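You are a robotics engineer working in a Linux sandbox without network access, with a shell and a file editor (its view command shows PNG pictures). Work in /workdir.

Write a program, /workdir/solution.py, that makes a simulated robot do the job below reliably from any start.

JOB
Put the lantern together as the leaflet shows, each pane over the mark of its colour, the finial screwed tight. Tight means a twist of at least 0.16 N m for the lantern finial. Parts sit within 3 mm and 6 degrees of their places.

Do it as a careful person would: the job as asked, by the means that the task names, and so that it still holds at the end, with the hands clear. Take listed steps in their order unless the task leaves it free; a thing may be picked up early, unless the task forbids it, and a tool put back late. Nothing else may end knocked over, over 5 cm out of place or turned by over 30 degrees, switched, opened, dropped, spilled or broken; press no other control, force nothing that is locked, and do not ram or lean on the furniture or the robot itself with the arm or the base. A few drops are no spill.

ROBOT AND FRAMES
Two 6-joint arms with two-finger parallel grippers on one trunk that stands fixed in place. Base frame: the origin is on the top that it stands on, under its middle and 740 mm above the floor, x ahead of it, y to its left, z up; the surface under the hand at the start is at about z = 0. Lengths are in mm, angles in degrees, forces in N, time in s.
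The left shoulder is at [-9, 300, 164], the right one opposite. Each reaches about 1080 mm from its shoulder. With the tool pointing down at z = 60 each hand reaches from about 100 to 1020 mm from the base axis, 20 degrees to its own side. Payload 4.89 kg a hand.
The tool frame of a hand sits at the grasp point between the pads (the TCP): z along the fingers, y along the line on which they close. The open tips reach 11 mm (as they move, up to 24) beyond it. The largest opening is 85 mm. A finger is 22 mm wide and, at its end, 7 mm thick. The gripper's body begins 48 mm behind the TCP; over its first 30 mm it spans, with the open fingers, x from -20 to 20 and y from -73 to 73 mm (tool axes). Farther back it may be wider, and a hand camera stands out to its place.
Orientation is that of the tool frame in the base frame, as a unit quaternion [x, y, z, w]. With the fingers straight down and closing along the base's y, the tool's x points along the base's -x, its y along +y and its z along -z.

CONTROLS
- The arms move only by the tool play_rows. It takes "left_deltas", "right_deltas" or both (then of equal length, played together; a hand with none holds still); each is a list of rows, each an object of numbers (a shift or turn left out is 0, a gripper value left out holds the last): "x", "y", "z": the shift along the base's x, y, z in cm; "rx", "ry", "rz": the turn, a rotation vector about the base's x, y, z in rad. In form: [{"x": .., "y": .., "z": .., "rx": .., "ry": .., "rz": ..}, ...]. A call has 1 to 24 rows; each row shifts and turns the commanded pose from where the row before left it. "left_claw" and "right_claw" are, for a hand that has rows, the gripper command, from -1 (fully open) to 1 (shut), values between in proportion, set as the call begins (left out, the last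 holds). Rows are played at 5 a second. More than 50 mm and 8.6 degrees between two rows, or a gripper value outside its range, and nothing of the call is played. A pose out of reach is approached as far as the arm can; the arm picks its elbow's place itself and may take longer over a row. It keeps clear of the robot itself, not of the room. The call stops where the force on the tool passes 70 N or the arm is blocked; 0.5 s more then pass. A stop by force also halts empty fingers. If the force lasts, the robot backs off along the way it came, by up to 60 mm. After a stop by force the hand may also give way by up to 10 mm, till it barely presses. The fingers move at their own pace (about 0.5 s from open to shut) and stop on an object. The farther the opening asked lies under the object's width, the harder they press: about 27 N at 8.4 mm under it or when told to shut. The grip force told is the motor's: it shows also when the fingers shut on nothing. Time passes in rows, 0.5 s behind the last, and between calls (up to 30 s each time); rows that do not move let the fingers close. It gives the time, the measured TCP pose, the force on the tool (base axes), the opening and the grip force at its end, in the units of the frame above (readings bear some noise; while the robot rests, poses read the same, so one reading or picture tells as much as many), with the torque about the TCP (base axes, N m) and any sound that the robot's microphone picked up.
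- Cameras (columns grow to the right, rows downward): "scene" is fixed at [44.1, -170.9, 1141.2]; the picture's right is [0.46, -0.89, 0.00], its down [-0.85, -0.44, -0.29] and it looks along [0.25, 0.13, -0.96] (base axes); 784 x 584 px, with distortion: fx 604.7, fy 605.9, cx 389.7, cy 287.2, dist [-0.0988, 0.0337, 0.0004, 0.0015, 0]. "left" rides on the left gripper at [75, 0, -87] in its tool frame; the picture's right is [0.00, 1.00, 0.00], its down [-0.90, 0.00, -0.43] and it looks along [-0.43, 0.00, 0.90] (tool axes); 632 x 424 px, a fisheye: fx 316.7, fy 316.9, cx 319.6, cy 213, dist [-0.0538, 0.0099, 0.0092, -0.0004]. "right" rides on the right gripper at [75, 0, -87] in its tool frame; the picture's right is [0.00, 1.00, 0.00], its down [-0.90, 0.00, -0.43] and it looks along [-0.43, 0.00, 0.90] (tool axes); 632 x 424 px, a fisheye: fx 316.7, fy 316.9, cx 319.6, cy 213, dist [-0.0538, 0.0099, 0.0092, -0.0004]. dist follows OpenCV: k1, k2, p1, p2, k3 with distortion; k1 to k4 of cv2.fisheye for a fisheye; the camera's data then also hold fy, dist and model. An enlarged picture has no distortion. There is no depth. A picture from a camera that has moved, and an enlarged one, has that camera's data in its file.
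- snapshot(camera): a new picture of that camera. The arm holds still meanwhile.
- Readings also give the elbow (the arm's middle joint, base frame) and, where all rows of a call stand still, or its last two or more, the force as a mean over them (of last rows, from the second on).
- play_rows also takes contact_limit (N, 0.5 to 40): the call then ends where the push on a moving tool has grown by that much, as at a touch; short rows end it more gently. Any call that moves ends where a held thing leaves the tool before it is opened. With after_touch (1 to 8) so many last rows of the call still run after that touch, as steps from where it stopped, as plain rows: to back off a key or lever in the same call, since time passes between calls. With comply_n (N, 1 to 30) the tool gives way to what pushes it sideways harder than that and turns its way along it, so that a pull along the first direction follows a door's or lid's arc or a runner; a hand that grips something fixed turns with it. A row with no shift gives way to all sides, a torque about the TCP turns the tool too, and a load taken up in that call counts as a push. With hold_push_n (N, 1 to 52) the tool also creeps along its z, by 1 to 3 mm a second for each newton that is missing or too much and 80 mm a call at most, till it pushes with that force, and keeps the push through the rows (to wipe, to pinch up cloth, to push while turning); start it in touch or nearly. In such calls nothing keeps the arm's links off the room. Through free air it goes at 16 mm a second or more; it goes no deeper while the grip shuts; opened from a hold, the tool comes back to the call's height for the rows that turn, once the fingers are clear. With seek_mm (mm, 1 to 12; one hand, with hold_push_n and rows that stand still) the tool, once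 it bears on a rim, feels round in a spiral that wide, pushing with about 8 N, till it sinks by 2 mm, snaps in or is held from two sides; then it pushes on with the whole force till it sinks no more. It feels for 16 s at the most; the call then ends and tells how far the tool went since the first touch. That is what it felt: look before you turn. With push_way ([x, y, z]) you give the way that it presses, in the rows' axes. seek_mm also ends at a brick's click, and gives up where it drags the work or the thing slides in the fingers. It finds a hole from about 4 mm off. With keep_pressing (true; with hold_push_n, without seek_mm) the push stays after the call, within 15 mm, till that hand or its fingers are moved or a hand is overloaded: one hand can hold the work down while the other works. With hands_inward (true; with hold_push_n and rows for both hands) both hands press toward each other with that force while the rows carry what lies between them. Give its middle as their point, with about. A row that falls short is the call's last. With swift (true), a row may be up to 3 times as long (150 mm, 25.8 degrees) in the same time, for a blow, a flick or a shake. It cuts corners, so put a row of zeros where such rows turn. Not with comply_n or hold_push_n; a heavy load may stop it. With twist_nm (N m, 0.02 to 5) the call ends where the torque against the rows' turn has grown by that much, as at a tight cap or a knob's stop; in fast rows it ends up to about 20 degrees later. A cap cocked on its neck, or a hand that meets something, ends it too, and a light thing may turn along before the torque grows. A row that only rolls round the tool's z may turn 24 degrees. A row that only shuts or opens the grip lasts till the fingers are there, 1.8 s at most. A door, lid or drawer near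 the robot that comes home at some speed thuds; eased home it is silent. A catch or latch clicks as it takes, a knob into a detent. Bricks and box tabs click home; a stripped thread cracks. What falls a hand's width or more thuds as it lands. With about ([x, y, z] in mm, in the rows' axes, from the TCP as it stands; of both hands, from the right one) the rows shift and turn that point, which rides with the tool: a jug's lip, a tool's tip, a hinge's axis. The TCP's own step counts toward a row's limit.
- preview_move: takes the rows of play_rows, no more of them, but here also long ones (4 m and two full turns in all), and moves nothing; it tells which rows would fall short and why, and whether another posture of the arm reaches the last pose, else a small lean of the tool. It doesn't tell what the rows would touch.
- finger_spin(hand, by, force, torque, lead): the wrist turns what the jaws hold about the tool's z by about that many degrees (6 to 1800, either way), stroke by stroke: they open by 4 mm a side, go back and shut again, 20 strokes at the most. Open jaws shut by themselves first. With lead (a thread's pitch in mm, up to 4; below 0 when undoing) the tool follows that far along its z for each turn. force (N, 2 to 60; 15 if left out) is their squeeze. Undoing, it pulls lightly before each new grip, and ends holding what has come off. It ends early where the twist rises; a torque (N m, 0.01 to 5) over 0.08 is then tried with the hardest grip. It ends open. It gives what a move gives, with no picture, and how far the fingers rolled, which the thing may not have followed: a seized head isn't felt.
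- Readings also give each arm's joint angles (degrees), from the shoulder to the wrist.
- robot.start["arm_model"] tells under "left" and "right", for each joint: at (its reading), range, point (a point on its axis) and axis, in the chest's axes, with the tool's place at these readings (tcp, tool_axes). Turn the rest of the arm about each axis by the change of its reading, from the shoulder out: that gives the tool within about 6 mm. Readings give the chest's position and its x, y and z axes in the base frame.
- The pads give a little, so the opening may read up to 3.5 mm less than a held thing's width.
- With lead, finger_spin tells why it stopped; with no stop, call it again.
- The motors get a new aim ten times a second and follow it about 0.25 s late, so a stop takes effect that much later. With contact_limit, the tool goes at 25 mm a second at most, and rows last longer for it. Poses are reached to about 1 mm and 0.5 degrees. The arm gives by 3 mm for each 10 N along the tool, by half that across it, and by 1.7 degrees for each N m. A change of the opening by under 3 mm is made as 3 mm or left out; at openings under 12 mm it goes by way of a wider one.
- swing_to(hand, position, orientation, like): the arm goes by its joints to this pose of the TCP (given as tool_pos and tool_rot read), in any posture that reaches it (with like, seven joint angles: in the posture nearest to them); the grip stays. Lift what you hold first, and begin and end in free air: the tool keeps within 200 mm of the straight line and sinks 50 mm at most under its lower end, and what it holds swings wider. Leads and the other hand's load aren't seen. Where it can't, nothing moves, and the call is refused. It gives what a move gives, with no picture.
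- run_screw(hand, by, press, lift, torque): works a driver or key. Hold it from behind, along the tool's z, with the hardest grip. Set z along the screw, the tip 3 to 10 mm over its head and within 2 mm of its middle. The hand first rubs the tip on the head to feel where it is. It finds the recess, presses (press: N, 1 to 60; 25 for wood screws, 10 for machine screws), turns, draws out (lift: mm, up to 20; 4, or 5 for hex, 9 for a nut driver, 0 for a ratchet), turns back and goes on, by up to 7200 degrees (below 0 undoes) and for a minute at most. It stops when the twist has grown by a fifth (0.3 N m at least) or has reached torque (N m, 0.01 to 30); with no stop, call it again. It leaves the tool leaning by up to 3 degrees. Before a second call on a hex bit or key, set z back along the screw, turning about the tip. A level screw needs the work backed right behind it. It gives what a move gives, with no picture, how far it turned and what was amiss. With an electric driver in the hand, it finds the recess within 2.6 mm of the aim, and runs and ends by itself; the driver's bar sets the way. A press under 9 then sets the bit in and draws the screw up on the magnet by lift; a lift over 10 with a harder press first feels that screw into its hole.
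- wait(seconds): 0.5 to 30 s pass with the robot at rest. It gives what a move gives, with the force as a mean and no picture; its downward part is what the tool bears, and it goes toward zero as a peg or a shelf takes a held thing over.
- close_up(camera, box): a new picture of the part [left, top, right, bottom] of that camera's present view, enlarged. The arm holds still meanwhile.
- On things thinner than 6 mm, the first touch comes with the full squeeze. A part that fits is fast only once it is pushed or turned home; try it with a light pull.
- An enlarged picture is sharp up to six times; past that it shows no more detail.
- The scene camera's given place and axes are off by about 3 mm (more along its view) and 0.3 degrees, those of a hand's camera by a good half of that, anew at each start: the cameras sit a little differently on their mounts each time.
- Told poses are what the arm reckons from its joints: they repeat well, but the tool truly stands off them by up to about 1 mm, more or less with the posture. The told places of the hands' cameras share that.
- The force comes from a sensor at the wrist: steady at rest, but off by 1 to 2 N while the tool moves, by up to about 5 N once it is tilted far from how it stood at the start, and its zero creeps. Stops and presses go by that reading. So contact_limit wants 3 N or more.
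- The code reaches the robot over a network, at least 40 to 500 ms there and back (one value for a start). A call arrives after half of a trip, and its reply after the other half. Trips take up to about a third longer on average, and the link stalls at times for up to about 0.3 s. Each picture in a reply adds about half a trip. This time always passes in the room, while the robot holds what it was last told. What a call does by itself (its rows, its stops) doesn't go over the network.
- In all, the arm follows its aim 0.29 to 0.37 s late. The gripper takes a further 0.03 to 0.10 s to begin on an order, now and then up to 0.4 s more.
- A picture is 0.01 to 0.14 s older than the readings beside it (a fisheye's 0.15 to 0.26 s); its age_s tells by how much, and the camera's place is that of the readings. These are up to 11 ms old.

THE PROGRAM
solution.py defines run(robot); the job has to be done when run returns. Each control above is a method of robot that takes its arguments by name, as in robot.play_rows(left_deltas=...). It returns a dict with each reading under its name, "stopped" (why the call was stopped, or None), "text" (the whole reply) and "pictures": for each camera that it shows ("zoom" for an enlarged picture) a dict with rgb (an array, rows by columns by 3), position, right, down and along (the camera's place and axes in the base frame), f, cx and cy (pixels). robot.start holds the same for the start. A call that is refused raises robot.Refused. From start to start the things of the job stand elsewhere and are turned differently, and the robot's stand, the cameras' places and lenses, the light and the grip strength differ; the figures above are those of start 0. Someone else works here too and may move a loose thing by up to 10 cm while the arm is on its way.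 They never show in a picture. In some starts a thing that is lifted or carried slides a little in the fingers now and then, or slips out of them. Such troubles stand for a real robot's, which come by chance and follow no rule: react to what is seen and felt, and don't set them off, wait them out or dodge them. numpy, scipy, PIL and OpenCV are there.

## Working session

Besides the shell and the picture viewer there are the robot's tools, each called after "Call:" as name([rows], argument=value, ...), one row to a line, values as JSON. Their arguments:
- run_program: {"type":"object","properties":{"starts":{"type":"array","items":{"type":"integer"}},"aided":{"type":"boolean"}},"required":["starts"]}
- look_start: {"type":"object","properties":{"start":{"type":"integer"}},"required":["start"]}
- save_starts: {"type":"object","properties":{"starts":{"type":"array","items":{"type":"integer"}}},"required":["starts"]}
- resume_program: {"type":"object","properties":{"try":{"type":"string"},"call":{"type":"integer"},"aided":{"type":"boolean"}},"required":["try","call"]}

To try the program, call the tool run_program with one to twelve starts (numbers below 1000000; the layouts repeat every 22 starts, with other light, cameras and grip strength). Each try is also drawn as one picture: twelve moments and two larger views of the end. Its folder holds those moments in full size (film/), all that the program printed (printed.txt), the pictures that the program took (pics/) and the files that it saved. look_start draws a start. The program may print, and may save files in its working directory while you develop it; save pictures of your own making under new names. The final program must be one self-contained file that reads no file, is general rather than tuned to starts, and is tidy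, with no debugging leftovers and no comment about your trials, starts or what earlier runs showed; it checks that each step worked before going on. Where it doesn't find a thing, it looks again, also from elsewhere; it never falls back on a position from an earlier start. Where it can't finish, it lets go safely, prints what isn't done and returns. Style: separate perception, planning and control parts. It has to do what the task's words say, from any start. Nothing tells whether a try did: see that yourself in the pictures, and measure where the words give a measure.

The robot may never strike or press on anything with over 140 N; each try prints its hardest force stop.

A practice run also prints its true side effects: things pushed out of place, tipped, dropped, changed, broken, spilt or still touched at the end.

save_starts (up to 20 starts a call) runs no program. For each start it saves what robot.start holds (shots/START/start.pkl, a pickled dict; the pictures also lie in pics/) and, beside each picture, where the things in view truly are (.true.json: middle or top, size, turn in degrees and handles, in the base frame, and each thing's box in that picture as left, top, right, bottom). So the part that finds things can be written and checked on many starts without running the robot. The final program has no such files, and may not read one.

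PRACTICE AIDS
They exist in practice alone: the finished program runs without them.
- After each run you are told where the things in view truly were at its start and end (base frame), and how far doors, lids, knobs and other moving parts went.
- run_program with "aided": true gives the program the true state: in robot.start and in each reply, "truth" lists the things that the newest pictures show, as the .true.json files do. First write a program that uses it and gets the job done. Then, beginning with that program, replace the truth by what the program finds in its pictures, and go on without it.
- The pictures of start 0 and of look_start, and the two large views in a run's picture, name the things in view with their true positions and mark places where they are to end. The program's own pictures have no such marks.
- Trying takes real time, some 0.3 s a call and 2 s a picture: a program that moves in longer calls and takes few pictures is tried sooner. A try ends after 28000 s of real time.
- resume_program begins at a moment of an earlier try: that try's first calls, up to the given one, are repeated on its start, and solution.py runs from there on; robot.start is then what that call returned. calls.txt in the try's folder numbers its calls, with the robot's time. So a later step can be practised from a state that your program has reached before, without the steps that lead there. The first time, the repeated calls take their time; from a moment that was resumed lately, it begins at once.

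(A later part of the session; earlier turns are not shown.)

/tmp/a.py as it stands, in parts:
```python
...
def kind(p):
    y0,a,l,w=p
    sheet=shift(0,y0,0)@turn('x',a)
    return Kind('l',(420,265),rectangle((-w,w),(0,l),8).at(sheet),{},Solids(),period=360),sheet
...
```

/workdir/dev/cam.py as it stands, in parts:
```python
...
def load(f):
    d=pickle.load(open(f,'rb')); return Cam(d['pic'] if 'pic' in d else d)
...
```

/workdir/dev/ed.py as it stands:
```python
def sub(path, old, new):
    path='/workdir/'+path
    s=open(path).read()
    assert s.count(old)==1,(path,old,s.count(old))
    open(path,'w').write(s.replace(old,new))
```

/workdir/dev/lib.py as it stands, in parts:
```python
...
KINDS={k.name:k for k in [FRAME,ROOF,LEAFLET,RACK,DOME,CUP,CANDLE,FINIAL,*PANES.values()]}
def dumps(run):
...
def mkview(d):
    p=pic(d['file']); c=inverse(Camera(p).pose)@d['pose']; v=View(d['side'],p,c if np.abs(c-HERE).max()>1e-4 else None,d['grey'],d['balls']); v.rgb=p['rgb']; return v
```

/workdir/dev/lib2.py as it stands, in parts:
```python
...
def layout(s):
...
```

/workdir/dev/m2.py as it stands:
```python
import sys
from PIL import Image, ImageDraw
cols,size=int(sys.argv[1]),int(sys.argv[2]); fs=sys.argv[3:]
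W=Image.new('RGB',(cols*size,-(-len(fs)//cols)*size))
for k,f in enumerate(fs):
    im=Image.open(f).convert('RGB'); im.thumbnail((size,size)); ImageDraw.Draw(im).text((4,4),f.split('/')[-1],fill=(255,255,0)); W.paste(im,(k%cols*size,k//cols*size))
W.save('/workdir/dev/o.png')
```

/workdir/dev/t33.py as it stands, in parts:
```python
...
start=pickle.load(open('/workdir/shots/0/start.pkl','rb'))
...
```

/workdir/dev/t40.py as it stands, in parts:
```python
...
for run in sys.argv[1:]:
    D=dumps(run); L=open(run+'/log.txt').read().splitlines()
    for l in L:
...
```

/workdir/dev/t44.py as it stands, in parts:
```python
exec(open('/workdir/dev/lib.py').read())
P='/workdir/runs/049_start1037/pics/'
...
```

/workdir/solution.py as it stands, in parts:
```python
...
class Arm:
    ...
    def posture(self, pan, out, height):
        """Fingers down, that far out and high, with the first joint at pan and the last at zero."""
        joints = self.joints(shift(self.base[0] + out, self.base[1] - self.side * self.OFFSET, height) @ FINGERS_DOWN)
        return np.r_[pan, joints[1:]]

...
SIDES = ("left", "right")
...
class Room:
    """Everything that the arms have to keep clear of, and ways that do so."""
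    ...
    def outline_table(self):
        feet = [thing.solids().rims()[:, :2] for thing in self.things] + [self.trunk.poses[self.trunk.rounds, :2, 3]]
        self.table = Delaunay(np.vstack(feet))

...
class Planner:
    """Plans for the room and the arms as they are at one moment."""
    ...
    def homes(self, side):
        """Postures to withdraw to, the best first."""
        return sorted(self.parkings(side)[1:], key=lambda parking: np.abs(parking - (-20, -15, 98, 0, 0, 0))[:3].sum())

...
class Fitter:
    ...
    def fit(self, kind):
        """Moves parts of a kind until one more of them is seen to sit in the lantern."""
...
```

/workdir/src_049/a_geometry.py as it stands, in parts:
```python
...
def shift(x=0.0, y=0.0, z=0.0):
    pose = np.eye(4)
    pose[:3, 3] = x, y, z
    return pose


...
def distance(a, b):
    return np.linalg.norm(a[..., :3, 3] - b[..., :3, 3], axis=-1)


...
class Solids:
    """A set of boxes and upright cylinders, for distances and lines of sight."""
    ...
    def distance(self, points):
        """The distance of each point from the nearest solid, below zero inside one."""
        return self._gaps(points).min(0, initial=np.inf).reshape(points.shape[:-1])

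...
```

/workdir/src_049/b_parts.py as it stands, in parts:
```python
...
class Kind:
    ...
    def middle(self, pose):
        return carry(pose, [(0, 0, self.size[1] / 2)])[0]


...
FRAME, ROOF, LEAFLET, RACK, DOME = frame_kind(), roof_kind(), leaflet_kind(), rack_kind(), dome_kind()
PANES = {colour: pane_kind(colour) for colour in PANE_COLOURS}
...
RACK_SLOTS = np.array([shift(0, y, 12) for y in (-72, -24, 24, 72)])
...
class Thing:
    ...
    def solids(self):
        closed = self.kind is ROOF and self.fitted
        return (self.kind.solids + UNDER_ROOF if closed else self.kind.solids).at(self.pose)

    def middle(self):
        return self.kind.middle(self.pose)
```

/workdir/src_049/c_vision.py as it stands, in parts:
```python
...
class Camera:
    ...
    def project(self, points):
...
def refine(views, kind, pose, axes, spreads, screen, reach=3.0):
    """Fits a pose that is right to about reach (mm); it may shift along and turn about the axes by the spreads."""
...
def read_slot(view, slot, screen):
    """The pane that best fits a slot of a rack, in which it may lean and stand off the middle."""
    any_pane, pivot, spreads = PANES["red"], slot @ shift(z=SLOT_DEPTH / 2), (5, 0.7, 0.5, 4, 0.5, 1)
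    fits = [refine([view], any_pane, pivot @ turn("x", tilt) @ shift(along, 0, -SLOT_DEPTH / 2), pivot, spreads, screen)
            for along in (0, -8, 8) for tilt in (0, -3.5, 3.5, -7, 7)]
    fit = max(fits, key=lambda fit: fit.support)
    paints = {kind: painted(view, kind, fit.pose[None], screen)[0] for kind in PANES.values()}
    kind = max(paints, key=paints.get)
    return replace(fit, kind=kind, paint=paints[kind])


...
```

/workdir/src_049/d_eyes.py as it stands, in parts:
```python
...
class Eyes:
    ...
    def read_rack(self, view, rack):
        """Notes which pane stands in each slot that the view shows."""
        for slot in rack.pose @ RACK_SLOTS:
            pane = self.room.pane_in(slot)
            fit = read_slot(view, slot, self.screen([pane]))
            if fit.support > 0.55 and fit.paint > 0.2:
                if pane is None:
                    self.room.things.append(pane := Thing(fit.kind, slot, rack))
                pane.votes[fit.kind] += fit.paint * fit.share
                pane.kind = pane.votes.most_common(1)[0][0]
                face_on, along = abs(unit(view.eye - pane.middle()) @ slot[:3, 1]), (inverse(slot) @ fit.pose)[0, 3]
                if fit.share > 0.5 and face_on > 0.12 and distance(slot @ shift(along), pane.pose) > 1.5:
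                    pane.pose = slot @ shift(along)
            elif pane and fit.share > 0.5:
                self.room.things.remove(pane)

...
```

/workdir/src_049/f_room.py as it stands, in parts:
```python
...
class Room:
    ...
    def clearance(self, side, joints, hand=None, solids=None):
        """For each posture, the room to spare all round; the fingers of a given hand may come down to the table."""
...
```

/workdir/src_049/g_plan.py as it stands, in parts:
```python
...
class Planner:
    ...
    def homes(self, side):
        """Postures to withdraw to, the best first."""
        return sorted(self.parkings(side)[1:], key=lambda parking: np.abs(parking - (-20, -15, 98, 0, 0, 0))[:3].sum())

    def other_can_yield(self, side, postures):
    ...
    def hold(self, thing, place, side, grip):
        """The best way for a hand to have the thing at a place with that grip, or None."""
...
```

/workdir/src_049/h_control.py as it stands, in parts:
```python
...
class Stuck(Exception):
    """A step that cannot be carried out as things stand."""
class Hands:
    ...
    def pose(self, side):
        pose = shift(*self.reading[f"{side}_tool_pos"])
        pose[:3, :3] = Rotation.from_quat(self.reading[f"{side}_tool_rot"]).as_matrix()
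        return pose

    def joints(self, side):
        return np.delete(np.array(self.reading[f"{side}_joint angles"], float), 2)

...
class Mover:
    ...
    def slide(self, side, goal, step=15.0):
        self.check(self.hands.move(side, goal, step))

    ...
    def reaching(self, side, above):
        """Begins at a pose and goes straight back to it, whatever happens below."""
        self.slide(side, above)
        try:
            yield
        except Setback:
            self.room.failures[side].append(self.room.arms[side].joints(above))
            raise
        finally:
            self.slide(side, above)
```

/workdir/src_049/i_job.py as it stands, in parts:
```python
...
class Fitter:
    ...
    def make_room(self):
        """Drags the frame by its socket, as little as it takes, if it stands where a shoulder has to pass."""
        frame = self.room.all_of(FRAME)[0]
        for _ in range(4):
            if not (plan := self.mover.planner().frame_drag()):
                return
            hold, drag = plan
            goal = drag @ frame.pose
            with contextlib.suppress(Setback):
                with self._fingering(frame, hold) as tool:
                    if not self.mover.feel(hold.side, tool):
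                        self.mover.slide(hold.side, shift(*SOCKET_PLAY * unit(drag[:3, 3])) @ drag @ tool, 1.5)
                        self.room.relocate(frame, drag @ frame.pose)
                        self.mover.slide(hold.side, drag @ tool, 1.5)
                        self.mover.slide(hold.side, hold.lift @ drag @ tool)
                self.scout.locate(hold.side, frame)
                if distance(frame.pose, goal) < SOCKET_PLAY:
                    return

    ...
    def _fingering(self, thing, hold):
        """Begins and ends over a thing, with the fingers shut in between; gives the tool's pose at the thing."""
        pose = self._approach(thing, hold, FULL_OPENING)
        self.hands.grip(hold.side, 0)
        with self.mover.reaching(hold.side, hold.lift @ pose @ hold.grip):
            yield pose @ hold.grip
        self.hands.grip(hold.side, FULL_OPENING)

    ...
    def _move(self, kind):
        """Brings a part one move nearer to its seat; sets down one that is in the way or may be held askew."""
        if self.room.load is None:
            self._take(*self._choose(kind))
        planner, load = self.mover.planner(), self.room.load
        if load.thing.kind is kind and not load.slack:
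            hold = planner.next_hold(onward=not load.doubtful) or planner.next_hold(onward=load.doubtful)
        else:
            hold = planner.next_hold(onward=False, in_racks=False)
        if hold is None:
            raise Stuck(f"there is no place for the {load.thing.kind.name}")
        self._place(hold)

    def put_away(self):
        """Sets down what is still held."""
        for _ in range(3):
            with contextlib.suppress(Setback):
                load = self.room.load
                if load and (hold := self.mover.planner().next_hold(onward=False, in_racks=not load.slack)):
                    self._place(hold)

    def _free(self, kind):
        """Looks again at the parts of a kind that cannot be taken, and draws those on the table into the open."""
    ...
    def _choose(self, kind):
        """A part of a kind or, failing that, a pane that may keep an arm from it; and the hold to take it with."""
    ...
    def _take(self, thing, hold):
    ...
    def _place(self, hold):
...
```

```bash
cd /workdir; cat > /tmp/e2.py <<'E'
exec(open('/workdir/dev/ed.py').read())
sub('src/c_vision.py','for tilt in (0, -3.5, 3.5, -7, 7)]','for tilt in sorted(np.linspace(-7.5, 7.5, 11), key=abs)]')
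sub('src/h_control.py','''        try:
            yield
        except Setback:
            self.room.failures[side].append(self.room.arms[side].joints(above))
            raise
        finally:
            self.slide(side, above)
''','''        try:
            yield
        finally:
            self.slide(side, above)

    @contextlib.contextmanager
    def trying(self, hold):
        """Notes a hold that leads to a setback, so that it is not tried over and over."""
        try:
            yield
        except Setback:
            self.room.failures[hold.side].append(hold.postures[-1])
            raise
''')
sub('src/i_job.py','''            with contextlib.suppress(Setback):
                with self._fingering(frame, hold) as tool:''','''            with contextlib.suppress(Setback), self.mover.trying(hold):
                with self._fingering(frame, hold) as tool:''')
sub('src/i_job.py','''            self._take(*self._choose(kind))
''','''            thing, hold = self._choose(kind)
            with self.mover.trying(hold):
                self._take(thing, hold)
''')
sub('src/i_job.py','''            raise Stuck(f"there is no place for the {load.thing.kind.name}")
        self._place(hold)
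''','''            raise Stuck(f"there is no place for the {load.thing.kind.name}")
        with self.mover.trying(hold):
            self._place(hold)
''')
sub('src/i_job.py','''not load.slack)):
                    self._place(hold)
''','''not load.slack)):
                    with self.mover.trying(hold):
                        self._place(hold)
''')
sub('src/g_plan.py','''        return sorted(self.parkings(side)[1:], key=lambda parking: np.abs(parking - (-20, -15, 98, 0, 0, 0))[:3].sum())
''','''        parkings = np.reshape(self.parkings(side)[1:], (-1, 6))
        tight = self.room.clearance(side, parkings) < 5
        return parkings[np.lexsort([np.abs(parkings[:, :3] - (-20, -15, 98)).sum(1), tight])]
''')
E
python3 /tmp/e2.py; python3 dev/t45.py; awk 'length>120' src/*.py; tail -140 runs/049_start1044/calls.txt | grep -c close_up; ls runs/049_start1044/pics | grep png | sort -n | tail -40 | tr '\n' ' '
```

```text
262 -1.5 0.91 0.92 0.88 0.87 0.88 0.88 0.91 0.92 0.93 0.30s
262 0 0.86 0.88 0.87 0.90 0.89 0.90 0.90 0.92 0.93 0.30s
262 1.5 0.87 0.88 0.88 0.89 0.88 0.89 0.90 0.87 0.83 0.29s
264 -1.5 0.88 0.89 0.91 0.93 0.94 0.96 0.95 0.95 0.96 0.29s
264 0 0.95 0.94 0.95 0.95 0.96 0.96 0.95 0.96 0.95 0.29s
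264 1.5 0.95 0.93 0.92 0.94 0.94 0.94 0.92 0.92 0.94 0.29s
270 -1.5 0.93 0.95 0.99 0.99 0.99 0.99 0.99 0.99 0.98 0.31s
270 0 0.87 0.90 0.96 0.97 0.97 0.97 0.93 0.93 0.93 0.31s
270 1.5 0.84 0.86 0.90 0.95 0.96 0.96 0.96 0.92 0.92 0.31s
26
254_zoom.png 257_zoom.png 265_zoom.png 277_zoom.png 281_zoom.png 289_zoom.png 301_zoom.png 306_zoom.png 313_zoom.png 325_zoom.png 329_zoom.png 338_zoom.png 352_zoom.png 357_zoom.png 366_zoom.png 368_zoom.png 370_zoom.png 377_zoom.png 381_zoom.png 390_zoom.png 391_zoom.png 400_zoom.png 405_zoom.png 413_zoom.png 414_right.png 415_zoom.png 416_zoom.png 417_zoom.png 422_zoom.png 423_right.png 424_zoom.png 427_zoom.png 430_zoom.png 438_zoom.png 447_zoom.png 454_zoom.png 465_zoom.png 473_zoom.png 474_zoom.png 486_zoom.png 
```

```bash
cd /workdir; cat > dev/t46.py <<'E'
exec(open('/workdir/dev/lib.py').read())
full,empty=[],[]
for run in sys.argv[1:]:
    D=dumps(run); L=open(run+'/log.txt').read().splitlines()
    ns=sorted({int(l[1:l.index(']')]) for l in L if ' slot ' in l})[4:]
    for n in ns:
        d=D[n]; v=mkview(d); things=[Thing(KINDS[nm],p) for nm,p,f in d['things']]
        rack=min((t for t in things if t.kind is RACK),key=lambda t:np.linalg.norm(v.project(t.middle())-316))
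        f=refine([v],RACK,rack.pose,shift(*rack.middle()),(3,3,.3,0,0,3),sum((t.solids() for t in things if t is not rack),Solids()))
        if f.support<0.8: continue
        for slot in f.pose@RACK_SLOTS:
            pane=next((t for t in things if t.kind in PANES.values() and distance(t.pose,slot)<22),None)
            g=read_slot(v,slot,sum((t.solids() for t in things if t is not pane),Solids()))
            if g.share>0.3: (full if pane else empty).append((round(g.support,2),round(g.paint,2),run[-3:],n))
print(len(full),sorted(full)[:8]); print(len(empty),sorted(empty)[-8:])
E
(python3 dev/t46.py runs/048_start40[4-8] > /tmp/a.txt &  python3 dev/t46.py runs/048_start41[0-3] runs/048_start415 > /tmp/b.txt; wait); cat /tmp/a.txt /tmp/b.txt | sed 's/np.float64//g'; P=runs/049_start1044/pics; python3 dev/m2.py 4 370 $P/{405_zoom,413_zoom,414_right,415_zoom,416_zoom,417_zoom,422_zoom,423_right,424_zoom,427_zoom,430_zoom,438_zoom}.png
```

```text
86 [((0.72), np.float32(0.9), '408', 195), ((0.73), np.float32(0.9), '405', 125), ((0.73), np.float32(0.94), '407', 244), ((0.74), np.float32(0.84), '405', 146), ((0.74), np.float32(0.99), '405', 256), ((0.75), np.float32(0.92), '407', 156), ((0.76), np.float32(0.75), '404', 144), ((0.76), np.float32(0.89), '408', 171)]
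66 [((0.64), np.float32(0.0), '407', 269), ((0.66), np.float32(0.0), '408', 265), ((0.67), np.float32(0.0), '404', 291), ((0.67), np.float32(0.0), '405', 256), ((0.67), np.float32(0.0), '407', 156), ((0.69), np.float32(0.0), '404', 291), ((0.69), np.float32(0.0), '407', 279), ((0.86), np.float32(1.0), '407', 279)]
111 [((0.67), np.float32(0.78), '412', 146), ((0.69), np.float32(0.94), '412', 231), ((0.71), np.float32(0.78), '413', 191), ((0.72), np.float32(0.68), '412', 123), ((0.72), np.float32(0.8), '410', 141), ((0.72), np.float32(0.94), '411', 273), ((0.73), np.float32(0.92), '412', 99), ((0.74), np.float32(0.76), '410', 164)]
61 [((0.61), np.float32(0.0), '412', 251), ((0.62), np.float32(0.0), '413', 216), ((0.66), np.float32(0.0), '412', 146), ((0.67), np.float32(0.0), '413', 265), ((0.68), np.float32(0.0), '412', 231), ((0.69), np.float32(0.83), '412', 93), ((0.71), np.float32(0.0), '410', 232), ((0.72), np.float32(0.0), '410', 141)]
```

View /workdir/dev/o.png

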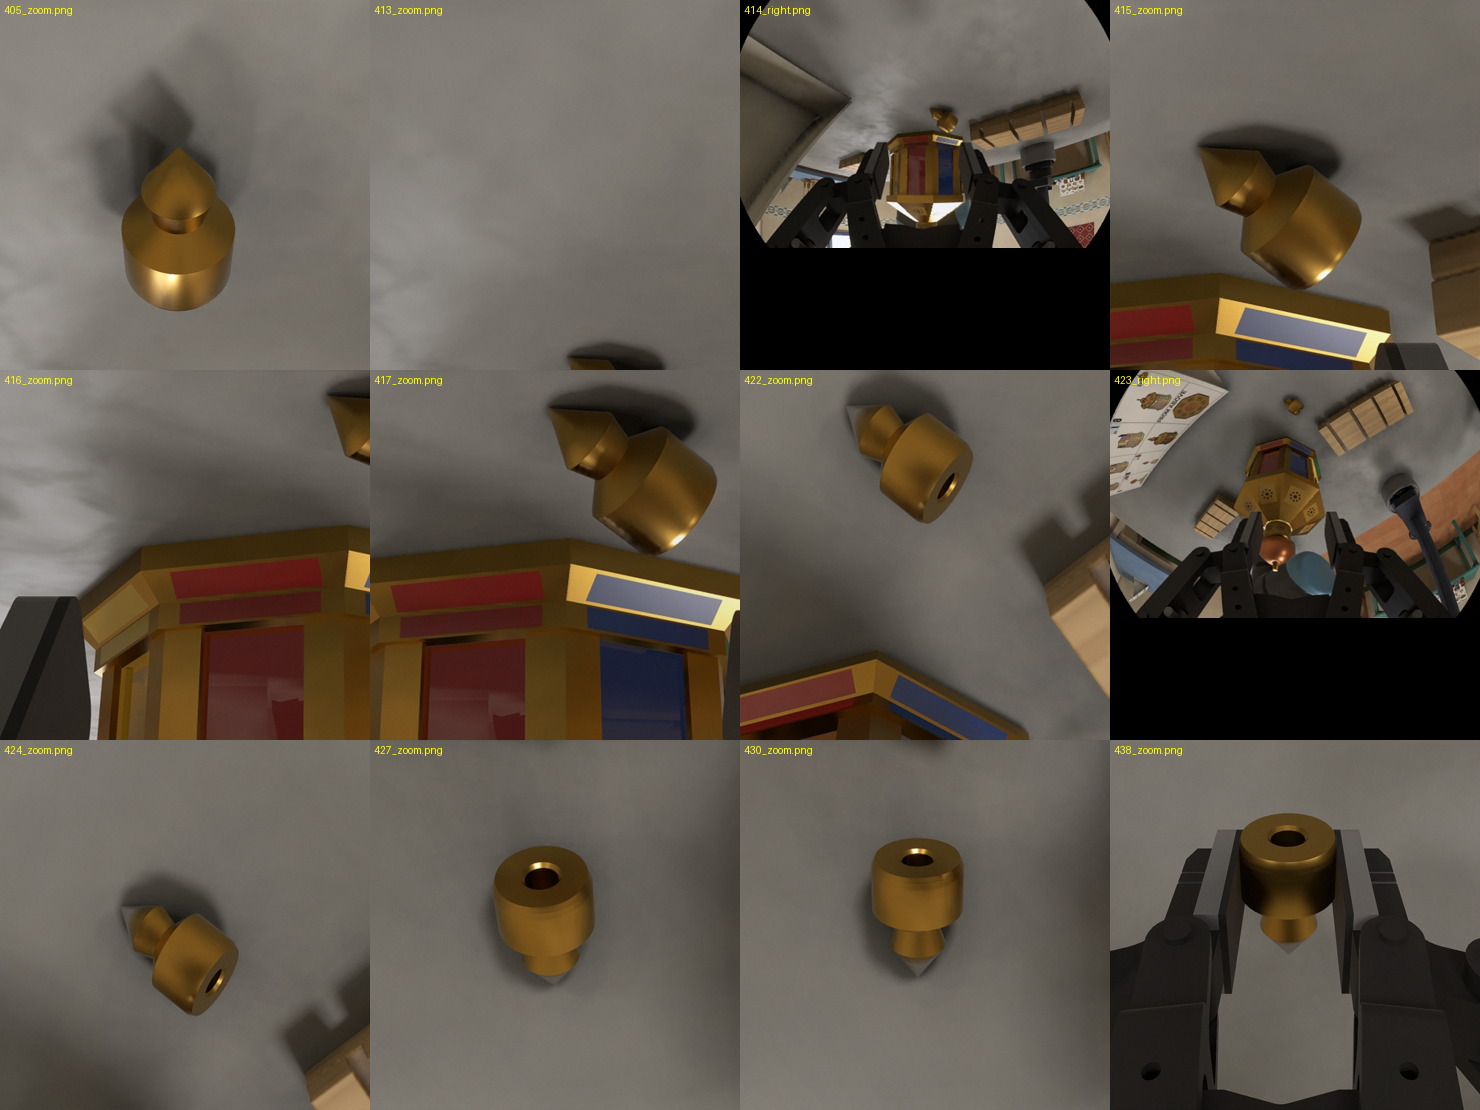

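```bash
cd /workdir; grep -n "^\[9[0-9]\]\|^\[8[0-9]\]" runs/048_start412/log.txt | grep -v "feel\|slide" | cut -c1-170; grep -n "slot" runs/048_start412/log.txt | head -16 | cut -c1-170; sed -i 's/^print(len(full).*/print(len(full),sorted(full)[:3]); print(len(empty),[e for e in sorted(empty) if e[0]>.35 and e[1]>.1])/' dev/t46.py; (python3 dev/t46.py runs/048_start40[4-8] runs/047_start38* > /tmp/a.txt &  python3 dev/t46.py runs/048_start41[0-3] runs/048_start415 runs/047_start39[0-4] > /tmp/b.txt; wait); cat /tmp/a.txt /tmp/b.txt | sed 's/np.float64//g; s/np.float32//g'
```

```text
64:[80]   measure frame [221.5, 19.1, 58.0] yaw92.4 lean0.0 s0.96 p1.00 v0.87 m482 GOOD pic80 err[-1.5, 1.1, -0.0] T(yaw-88 tilt0)
65:[81]   in_hand d[-0.3, -0.8, -0.3, -0.2, 0.3, -0.0] candle [220.3, 19.5, 172.9] yaw-87.6 lean0.6 s0.88 p0.79 v0.77 m97 GOOD pic81 err[-0.7, 0.5, -0.1] T(yaw55 tilt0)
69:[87]   sink h-0.8 candle
70:[88]   grip 35.0 -> 35.1
72:[90]   confirm d[-0.1, 0.3, -0.6] candle [221.4, 19.4, 64.4] yaw-87.6 lean0.1 s0.98 p0.99 v0.75 m106 GOOD pic90 err[-0.6, 0.4, -0.6] T(yaw55 tilt0)
73:[93]   measure rack [334.7, -172.3, 13.9] yaw178.8 lean0.0 s0.91 p1.00 v0.80 m486 GOOD pic93 err[0.7, 0.7, -0.1] T(yaw-91 tilt0)
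74:[93]     slot yellow pane [335.9, -100.2, 57.1] yaw178.6 lean0.5 s0.88 p0.90 v0.76 m21 GOOD pic93 err[0.9, 0.8, -0.9] T(yaw-1 tilt0)
75:[93]     slot red pane [334.9, -148.4, 57.2] yaw179.2 lean0.1 s0.69 p0.86 v0.77 m73 GOOD pic93 err[0.9, 0.6, -0.8] T(yaw-1 tilt0)
76:[93]     slot blue pane [334.2, -196.4, 57.2] yaw179.0 lean0.1 s0.79 p0.85 v0.78 m21 GOOD pic93 err[1.2, 0.6, -0.8] T(yaw-1 tilt0)
77:[93]     slot green pane [333.0, -244.3, 57.2] yaw179.0 lean0.2 s0.86 p0.93 v0.79 m27 GOOD pic93 err[1.0, 0.7, -0.8] T(yaw-1 tilt0)
78:[96]   measure rack [334.1, -172.4, 13.9] yaw178.8 lean0.0 s0.95 p1.00 v0.74 m535 GOOD pic96 err[0.1, 0.6, -0.1] T(yaw-91 tilt0)
79:[96]     slot yellow pane [335.9, -100.4, 57.2] yaw178.9 lean0.0 s0.93 p0.91 v0.79 m32 GOOD pic96 err[0.9, 0.6, -0.8] T(yaw-1 tilt0)
80:[96]     slot red pane [334.8, -148.4, 57.2] yaw179.0 lean0.2 s0.80 p0.91 v0.78 m119 GOOD pic96 err[0.8, 0.6, -0.8] T(yaw-1 tilt0)
81:[96]     slot blue pane [334.0, -196.4, 57.2] yaw179.0 lean0.1 s0.82 p0.69 v0.77 m20 GOOD pic96 err[1.0, 0.6, -0.8] T(yaw-1 tilt0)
82:[96]     slot green pane [332.8, -244.6, 57.2] yaw178.7 lean0.5 s0.90 p0.93 v0.77 m22 GOOD pic96 err[0.8, 0.4, -0.8] T(yaw-1 tilt0)
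83:[99]   measure rack [334.1, -172.3, 13.8] yaw178.8 lean0.0 s0.94 p1.00 v0.73 m509 GOOD pic99 err[0.1, 0.7, -0.2] T(yaw-91 tilt0)
84:[99]     slot yellow pane [336.0, -100.6, 57.2] yaw178.9 lean0.2 s0.82 p0.87 v0.78 m21 GOOD pic99 err[1.0, 0.4, -0.8] T(yaw-1 tilt0)
85:[99]     slot red pane [334.6, -148.6, 57.3] yaw178.5 lean0.1 s0.71 p0.94 v0.77 m84 GOOD pic99 err[0.6, 0.4, -0.7] T(yaw-1 tilt0)
86:[99]     slot blue pane [333.8, -196.3, 57.2] yaw178.4 lean0.3 s0.79 p0.78 v0.78 m20 GOOD pic99 err[0.8, 0.7, -0.8] T(yaw-1 tilt0)
87:[99]     slot green pane [332.5, -244.3, 57.2] yaw178.5 lean0.2 s0.79 p0.88 v0.79 m23 GOOD pic99 err[0.5, 0.7, -0.8] T(yaw-1 tilt0)
88:[99] PICK red pane left at [376.0, 131.0, 57.0] tilt0 cost-10 q[24.0, -0.0, 128.0, 128.0, 90.0, 17.0] t=296
17:[34]     slot yellow pane [335.9, -100.6, 57.2] yaw178.9 lean0.1 s0.87 p0.90 v0.78 m28 GOOD pic34 err[0.9, 0.4, -0.8] T(yaw-1 tilt0)
18:[34]     slot red pane [334.7, -148.6, 57.2] yaw179.0 lean0.2 s0.82 p0.92 v0.78 m125 GOOD pic34 err[0.7, 0.4, -0.8] T(yaw-1 tilt0)
19:[34]     slot blue pane [334.0, -196.6, 57.2] yaw179.0 lean0.1 s0.81 p0.67 v0.78 m19 GOOD pic34 err[1.0, 0.4, -0.8] T(yaw-1 tilt0)
20:[34]     slot green pane [332.8, -244.7, 57.1] yaw178.8 lean0.4 s0.85 p0.94 v0.77 m20 GOOD pic34 err[0.8, 0.3, -0.9] T(yaw-1 tilt0)
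22:[37]     slot yellow pane [335.7, -100.2, 57.1] yaw178.4 lean0.5 s0.87 p0.91 v0.77 m20 GOOD pic37 err[0.7, 0.8, -0.9] T(yaw-1 tilt0)
23:[37]     slot red pane [334.6, -148.4, 57.2] yaw179.3 lean0.2 s0.50 p0.79 v0.77 m23 bad pic37 err[0.6, 0.6, -0.8] T(yaw-1 tilt0)
24:[37]     slot blue pane [334.0, -196.2, 57.1] yaw179.0 lean0.1 s0.78 p0.85 v0.78 m21 GOOD pic37 err[1.0, 0.8, -0.9] T(yaw-1 tilt0)
25:[37]     slot green pane [332.8, -244.1, 57.2] yaw179.0 lean0.2 s0.87 p0.81 v0.79 m28 GOOD pic37 err[0.8, 0.9, -0.8] T(yaw-1 tilt0)
27:[40]     slot yellow pane [394.6, 273.8, 57.2] yaw172.8 lean0.1 s0.91 p0.90 v0.78 m29 GOOD pic40 err[-1.4, 0.8, -0.8] T(yaw-7 tilt0)
28:[40]     slot green pane [388.7, 226.2, 57.1] yaw173.1 lean0.1 s0.88 p0.92 v0.77 m24 GOOD pic40 err[-1.3, 0.2, -0.9] T(yaw-7 tilt0)
29:[40]     slot blue pane [382.3, 178.6, 57.2] yaw172.6 lean0.2 s0.78 p1.00 v0.77 m19 GOOD pic40 err[-1.7, 0.6, -0.8] T(yaw-7 tilt0)
30:[40]     slot red pane [376.5, 131.2, 57.1] yaw172.3 lean0.1 s0.83 p0.68 v0.78 m103 GOOD pic40 err[-1.5, 0.2, -0.9] T(yaw-7 tilt0)
32:[43]     slot yellow pane [394.9, 274.0, 57.1] yaw172.1 lean0.1 s0.84 p0.69 v0.78 m24 GOOD pic43 err[-1.1, 1.0, -0.9] T(yaw-7 tilt0)
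33:[43]     slot green pane [389.1, 226.7, 57.2] yaw172.9 lean0.2 s0.79 p0.94 v0.78 m20 GOOD pic43 err[-0.9, 0.7, -0.8] T(yaw-7 tilt0)
34:[43]     slot blue pane [382.8, 178.9, 57.2] yaw173.1 lean0.1 s0.87 p0.82 v0.78 m24 GOOD pic43 err[-1.2, 0.9, -0.8] T(yaw-7 tilt0)
35:[43]     slot red pane [376.8, 131.4, 57.1] yaw173.2 lean0.1 s0.72 p0.72 v0.78 m82 GOOD pic43 err[-1.2, 0.4, -0.9] T(yaw-7 tilt0)
166 [((0.7), (0.9), '387', 117), ((0.72), (0.9), '408', 195), ((0.72), (0.91), '386', 155)]
114 [((0.86), (1.0), '407', 279)]
222 [((0.67), (0.78), '412', 146), ((0.69), (0.94), '412', 231), ((0.71), (0.78), '413', 191)]
126 [((0.69), (0.83), '412', 93), ((0.78), (0.92), '392', 159)]
```

```bash
cd /workdir; cat > /tmp/e3.py <<'E'
exec(open('/workdir/dev/ed.py').read())
sub('src/d_eyes.py','if fit.support > 0.55 and fit.paint > 0.2:','if fit.support > (0.35 if pane else 0.55) and fit.paint > 0.2:')
E
python3 /tmp/e3.py; ./build.sh dev/log.py; python3 dev/t33.py 3 10 2>&1 | tail -3; python3 - <<'E'
exec(open('/workdir/dev/lib2.py').read())
R=Room(pickle.load(open('/workdir/shots/0/start.pkl','rb'))); R.things=layout(3); R.outline_table()
P=Planner(R,{sd:R.arms[sd].posture(-10,380,380) for sd in SIDES})
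for sd in SIDES: h=P.homes(sd)[:3]; print(h.round(),R.clearance(sd,h).round(1))
P.parkings=lambda s:[None]; print(P.homes('left'))
E
```

```text
3 cup:l0 can:l0 red:l0 red:l0 yel:r0 yel:l0 gre:l0 gre:l0 blu:l0 blu:l0 roo:l0 dom:r0 fin:r40>r0 13s
10 drag right [ 22. -27.] yaw180 cup:r0 can:r0 red:l0 red:r0 yel:l0 yel:l0 gre:r0 gre:l15 blu:l0 blu:r0 roo:l0 dom:l0 fin:r50>l0 16s
[[-20. -15.  98.  83.  90.   0.]
 [ -7. -15.  98.  83.  90.   0.]
 [-34. -15.  98.  83.  90.   0.]] [13. 13. 13.]
[[ -3. -15.  98.  83.  90.   0.]
 [ 10. -15.  98.  83.  90.   0.]
 [ -3. -23.  81.  58.  90.   0.]] [13.  13.  14.2]
[]
```

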